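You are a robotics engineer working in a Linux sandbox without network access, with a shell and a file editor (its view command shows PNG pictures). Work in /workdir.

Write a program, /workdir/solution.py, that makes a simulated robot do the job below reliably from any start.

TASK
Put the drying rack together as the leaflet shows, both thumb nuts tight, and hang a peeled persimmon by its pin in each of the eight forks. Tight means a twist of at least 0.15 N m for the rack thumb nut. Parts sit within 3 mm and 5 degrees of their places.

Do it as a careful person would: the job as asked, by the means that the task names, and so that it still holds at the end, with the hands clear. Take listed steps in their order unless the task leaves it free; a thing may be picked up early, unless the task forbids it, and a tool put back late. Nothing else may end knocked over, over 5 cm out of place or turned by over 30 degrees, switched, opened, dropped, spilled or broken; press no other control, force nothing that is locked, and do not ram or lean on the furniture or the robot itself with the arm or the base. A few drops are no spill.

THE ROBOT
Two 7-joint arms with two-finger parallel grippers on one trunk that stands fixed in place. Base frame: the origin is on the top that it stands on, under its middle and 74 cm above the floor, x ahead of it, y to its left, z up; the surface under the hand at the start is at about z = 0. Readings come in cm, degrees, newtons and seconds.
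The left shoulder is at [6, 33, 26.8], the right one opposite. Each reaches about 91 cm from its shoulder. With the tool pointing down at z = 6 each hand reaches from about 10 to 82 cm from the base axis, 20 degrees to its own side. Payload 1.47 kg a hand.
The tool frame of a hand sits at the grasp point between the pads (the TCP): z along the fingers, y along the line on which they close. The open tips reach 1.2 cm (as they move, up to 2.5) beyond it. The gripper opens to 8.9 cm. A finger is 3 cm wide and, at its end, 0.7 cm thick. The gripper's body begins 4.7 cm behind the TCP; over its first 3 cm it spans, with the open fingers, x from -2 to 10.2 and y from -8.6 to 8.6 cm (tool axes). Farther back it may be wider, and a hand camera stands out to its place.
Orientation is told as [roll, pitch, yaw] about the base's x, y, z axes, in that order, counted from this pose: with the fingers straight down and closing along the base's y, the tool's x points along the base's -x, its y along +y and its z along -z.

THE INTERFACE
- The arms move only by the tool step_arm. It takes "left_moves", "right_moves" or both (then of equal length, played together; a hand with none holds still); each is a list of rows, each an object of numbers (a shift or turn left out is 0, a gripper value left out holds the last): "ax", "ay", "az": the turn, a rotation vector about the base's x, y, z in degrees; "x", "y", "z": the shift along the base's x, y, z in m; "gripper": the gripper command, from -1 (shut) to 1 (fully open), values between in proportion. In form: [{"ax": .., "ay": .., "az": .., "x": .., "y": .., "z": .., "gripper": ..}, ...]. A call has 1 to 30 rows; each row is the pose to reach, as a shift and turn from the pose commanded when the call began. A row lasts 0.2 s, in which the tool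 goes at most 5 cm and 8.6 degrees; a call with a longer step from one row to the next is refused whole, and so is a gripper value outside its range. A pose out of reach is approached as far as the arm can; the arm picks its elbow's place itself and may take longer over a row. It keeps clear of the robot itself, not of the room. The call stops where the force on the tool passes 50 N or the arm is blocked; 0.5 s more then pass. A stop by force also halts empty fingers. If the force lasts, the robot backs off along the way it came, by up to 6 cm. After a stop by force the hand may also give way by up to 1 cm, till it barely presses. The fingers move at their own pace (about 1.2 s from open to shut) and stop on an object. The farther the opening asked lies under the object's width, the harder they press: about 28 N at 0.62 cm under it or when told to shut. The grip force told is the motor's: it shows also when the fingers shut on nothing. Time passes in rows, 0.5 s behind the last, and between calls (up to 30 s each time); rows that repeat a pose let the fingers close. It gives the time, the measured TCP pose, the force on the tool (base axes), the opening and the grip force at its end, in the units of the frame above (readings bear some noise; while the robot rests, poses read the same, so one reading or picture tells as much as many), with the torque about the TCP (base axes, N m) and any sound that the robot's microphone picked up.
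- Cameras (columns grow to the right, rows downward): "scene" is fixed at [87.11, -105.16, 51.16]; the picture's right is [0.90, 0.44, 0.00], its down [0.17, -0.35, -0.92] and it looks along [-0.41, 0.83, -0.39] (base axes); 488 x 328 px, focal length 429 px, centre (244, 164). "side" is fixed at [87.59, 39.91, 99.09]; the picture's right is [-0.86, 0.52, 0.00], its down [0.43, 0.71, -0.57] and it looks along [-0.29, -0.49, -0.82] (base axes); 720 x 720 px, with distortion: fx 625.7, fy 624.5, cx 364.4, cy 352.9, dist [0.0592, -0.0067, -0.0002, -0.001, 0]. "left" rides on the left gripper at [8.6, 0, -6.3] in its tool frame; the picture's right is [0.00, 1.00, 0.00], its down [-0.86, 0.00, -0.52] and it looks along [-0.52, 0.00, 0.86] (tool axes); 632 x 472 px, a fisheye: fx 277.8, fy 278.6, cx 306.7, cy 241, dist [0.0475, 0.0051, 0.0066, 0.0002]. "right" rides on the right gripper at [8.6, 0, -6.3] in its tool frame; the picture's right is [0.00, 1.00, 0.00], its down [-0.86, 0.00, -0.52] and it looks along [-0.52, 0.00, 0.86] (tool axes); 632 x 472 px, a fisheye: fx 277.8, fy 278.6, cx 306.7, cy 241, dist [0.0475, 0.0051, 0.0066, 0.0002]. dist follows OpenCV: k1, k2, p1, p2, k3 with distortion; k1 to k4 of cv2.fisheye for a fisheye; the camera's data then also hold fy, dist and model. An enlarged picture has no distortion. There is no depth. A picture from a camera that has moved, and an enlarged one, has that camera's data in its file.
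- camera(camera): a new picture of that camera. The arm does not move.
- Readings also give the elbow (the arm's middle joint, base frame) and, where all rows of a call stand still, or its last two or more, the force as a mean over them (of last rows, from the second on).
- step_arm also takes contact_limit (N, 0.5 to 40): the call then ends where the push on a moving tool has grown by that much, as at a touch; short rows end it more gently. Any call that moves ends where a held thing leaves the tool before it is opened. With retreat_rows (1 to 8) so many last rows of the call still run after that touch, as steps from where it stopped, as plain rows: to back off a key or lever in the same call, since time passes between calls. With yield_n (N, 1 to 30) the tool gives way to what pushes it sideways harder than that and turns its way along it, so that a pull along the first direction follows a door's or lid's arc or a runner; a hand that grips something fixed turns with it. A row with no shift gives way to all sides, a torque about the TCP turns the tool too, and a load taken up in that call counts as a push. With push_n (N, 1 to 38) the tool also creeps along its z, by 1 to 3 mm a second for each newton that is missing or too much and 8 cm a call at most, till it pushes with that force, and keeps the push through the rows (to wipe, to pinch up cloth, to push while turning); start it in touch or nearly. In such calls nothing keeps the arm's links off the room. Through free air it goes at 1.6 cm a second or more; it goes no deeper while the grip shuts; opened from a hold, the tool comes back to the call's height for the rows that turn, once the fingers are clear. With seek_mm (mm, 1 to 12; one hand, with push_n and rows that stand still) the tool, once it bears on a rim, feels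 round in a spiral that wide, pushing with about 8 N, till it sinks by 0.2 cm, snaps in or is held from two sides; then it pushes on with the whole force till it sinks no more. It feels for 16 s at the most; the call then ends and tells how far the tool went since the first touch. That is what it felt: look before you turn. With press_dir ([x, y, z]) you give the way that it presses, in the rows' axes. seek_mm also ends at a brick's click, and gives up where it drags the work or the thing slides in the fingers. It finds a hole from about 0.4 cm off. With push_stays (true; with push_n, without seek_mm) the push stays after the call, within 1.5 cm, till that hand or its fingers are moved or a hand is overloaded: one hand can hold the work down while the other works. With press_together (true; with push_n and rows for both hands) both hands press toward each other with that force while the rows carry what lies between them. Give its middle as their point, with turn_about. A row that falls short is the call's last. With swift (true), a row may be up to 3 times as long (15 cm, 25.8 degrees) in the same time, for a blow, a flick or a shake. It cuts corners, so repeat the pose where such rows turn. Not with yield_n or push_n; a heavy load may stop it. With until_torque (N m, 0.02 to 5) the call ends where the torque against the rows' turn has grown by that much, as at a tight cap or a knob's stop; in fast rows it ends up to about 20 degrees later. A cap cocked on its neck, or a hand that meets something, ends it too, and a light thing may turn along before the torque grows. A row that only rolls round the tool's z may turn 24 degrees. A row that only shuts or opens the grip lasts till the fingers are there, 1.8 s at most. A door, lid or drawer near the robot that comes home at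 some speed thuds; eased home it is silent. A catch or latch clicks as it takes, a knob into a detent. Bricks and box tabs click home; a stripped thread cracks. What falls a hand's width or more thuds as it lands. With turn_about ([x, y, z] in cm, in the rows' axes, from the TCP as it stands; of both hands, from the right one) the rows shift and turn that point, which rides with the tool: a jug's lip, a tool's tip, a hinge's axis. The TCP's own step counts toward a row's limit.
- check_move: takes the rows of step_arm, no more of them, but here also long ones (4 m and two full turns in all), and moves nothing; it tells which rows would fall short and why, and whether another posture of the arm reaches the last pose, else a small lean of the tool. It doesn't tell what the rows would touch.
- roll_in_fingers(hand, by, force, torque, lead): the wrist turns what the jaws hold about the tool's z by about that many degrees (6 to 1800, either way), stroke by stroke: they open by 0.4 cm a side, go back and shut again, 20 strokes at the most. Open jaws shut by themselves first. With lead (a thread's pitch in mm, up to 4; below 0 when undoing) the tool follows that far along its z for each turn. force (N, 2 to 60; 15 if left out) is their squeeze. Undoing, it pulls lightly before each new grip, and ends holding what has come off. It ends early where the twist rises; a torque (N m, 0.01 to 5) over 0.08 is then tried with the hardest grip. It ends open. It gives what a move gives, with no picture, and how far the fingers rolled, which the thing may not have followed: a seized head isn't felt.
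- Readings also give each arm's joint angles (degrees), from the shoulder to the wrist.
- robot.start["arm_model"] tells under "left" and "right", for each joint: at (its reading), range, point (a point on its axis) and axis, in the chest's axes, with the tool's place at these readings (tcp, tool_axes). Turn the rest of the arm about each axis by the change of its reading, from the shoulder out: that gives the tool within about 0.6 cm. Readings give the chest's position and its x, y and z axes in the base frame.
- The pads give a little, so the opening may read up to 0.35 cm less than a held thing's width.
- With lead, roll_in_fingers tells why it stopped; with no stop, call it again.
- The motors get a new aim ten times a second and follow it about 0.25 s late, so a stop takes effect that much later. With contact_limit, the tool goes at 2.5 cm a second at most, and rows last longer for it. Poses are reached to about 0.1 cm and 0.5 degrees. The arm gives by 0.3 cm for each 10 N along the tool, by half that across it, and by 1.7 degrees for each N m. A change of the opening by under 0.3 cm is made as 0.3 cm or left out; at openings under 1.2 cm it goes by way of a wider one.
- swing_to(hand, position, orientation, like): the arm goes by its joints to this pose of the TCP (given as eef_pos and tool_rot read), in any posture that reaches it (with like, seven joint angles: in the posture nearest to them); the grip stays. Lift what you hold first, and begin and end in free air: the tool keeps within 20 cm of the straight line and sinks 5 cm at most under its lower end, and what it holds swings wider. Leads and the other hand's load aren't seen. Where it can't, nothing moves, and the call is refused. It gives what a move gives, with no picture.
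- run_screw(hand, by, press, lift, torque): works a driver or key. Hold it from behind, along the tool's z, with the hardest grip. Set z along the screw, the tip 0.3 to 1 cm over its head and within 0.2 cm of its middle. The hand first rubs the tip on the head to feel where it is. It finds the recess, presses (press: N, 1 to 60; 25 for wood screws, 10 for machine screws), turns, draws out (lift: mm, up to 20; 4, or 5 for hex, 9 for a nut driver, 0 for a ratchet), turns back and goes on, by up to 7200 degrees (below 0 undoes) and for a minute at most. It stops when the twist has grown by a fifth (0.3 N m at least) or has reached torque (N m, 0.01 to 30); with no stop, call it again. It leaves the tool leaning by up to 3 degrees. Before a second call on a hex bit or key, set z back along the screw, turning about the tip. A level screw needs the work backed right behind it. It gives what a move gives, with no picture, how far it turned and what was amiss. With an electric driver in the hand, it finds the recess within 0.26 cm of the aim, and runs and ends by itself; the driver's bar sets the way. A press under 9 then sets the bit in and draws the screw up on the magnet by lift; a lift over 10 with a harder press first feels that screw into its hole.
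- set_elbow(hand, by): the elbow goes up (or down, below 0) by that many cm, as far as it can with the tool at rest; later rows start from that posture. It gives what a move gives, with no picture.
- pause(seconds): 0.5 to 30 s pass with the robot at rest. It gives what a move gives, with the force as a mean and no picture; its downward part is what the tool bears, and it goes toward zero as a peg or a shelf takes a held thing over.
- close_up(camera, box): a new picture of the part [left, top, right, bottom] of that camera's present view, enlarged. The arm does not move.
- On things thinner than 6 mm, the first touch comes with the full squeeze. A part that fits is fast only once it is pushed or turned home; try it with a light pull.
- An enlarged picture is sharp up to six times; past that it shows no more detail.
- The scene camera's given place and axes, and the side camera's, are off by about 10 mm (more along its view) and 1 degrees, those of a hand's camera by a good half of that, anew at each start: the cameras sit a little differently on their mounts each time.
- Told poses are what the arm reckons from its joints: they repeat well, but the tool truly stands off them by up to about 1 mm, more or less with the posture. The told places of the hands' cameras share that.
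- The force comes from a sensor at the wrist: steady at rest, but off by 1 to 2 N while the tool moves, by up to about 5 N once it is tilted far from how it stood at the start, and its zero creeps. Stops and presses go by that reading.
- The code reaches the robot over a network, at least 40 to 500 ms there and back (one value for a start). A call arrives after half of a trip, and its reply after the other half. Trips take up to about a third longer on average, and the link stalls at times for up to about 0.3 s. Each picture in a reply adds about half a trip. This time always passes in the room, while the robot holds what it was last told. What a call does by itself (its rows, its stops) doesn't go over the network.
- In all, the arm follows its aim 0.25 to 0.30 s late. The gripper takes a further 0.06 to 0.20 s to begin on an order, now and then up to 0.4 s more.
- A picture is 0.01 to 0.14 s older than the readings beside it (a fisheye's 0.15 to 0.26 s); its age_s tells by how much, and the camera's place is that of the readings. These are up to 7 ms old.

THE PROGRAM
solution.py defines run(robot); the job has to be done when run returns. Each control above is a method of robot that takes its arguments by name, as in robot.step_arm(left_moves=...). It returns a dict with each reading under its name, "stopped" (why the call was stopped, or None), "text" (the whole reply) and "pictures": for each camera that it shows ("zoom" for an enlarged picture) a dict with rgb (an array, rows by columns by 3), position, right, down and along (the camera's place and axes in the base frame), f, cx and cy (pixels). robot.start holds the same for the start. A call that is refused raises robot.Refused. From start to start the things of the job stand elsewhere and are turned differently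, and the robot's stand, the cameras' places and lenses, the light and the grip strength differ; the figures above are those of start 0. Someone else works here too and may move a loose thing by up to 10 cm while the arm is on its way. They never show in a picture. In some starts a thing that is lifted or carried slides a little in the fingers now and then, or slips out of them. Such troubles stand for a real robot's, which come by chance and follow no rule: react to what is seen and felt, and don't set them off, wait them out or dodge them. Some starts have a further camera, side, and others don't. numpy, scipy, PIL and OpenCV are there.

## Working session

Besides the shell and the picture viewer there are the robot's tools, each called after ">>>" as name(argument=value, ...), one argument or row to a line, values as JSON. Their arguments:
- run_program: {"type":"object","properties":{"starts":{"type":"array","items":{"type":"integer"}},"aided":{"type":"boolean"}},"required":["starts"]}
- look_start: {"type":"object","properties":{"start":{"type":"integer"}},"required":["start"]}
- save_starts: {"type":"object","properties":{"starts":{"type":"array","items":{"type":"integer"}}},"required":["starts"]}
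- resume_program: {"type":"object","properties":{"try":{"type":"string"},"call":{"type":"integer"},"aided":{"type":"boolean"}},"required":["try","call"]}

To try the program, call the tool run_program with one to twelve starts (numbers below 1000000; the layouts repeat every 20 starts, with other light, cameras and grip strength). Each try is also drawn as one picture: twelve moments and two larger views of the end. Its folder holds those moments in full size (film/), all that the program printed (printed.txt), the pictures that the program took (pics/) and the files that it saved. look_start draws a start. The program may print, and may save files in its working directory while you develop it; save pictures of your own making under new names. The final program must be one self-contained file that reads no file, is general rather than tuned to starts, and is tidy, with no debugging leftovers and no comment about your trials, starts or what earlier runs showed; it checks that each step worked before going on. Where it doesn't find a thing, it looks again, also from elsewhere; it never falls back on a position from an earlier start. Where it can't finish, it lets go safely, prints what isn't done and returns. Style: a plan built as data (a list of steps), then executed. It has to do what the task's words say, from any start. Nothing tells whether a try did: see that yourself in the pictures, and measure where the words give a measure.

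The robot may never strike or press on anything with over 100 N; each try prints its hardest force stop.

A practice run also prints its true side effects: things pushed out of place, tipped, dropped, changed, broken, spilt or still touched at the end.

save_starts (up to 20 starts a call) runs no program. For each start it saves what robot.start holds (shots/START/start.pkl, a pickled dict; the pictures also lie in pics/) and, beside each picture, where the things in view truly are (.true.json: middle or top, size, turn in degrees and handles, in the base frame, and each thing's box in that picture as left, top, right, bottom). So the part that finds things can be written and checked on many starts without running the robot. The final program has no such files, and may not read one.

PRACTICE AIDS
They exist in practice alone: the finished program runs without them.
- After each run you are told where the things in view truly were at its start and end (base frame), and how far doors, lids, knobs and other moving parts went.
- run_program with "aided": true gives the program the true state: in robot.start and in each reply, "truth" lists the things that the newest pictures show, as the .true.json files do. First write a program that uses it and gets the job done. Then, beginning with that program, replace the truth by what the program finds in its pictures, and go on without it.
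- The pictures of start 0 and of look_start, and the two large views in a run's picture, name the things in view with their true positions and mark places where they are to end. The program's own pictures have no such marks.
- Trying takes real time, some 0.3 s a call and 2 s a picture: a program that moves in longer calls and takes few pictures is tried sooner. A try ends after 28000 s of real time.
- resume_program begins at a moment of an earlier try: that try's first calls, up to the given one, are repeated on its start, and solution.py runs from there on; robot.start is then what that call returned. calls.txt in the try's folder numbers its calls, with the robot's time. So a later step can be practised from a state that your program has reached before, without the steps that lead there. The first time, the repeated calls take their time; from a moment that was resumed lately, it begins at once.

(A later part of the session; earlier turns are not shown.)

View /workdir/runs/058_start3018/film.png

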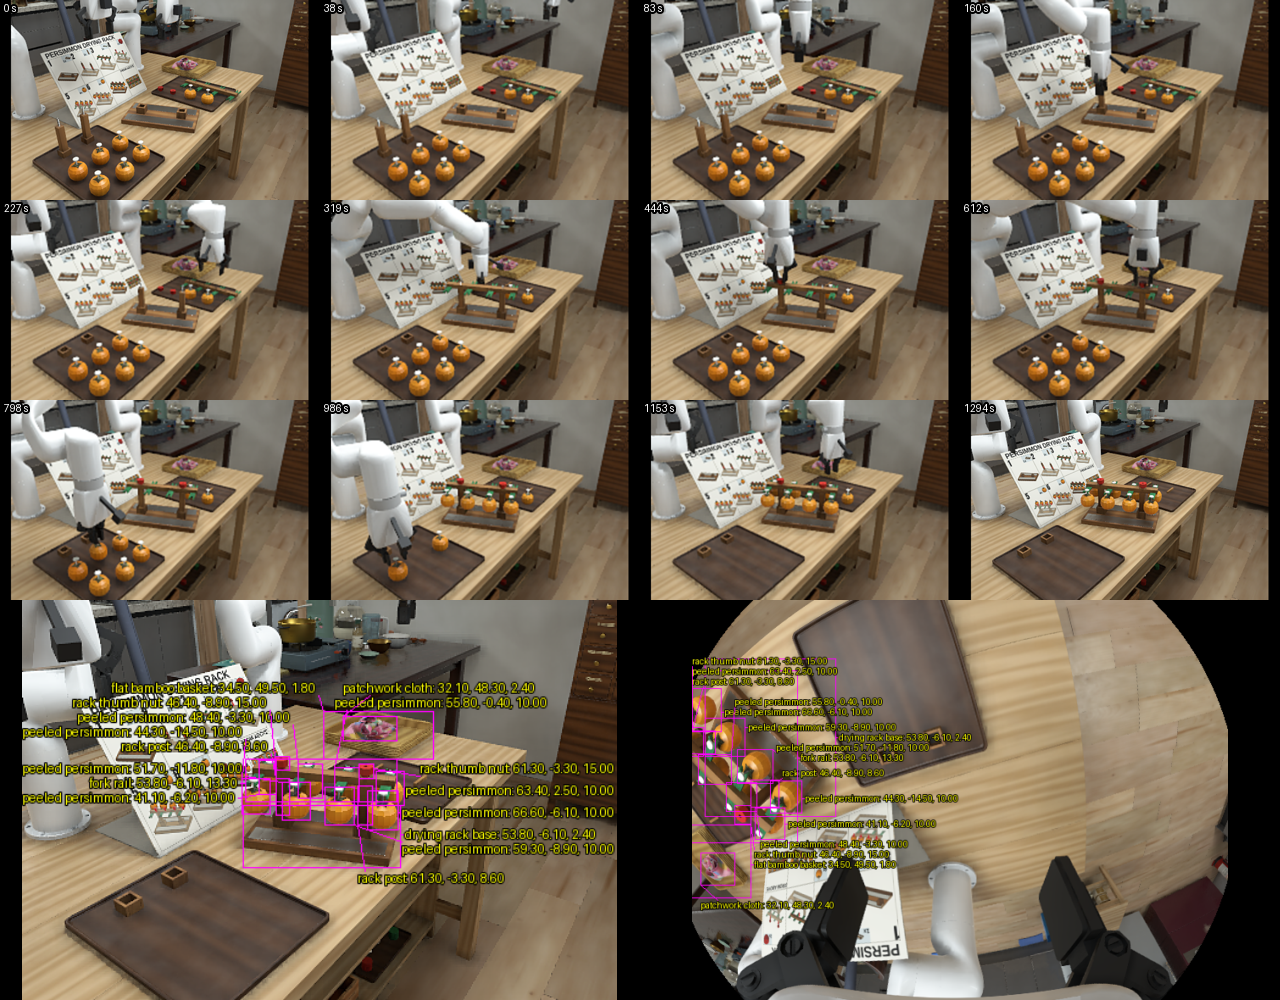

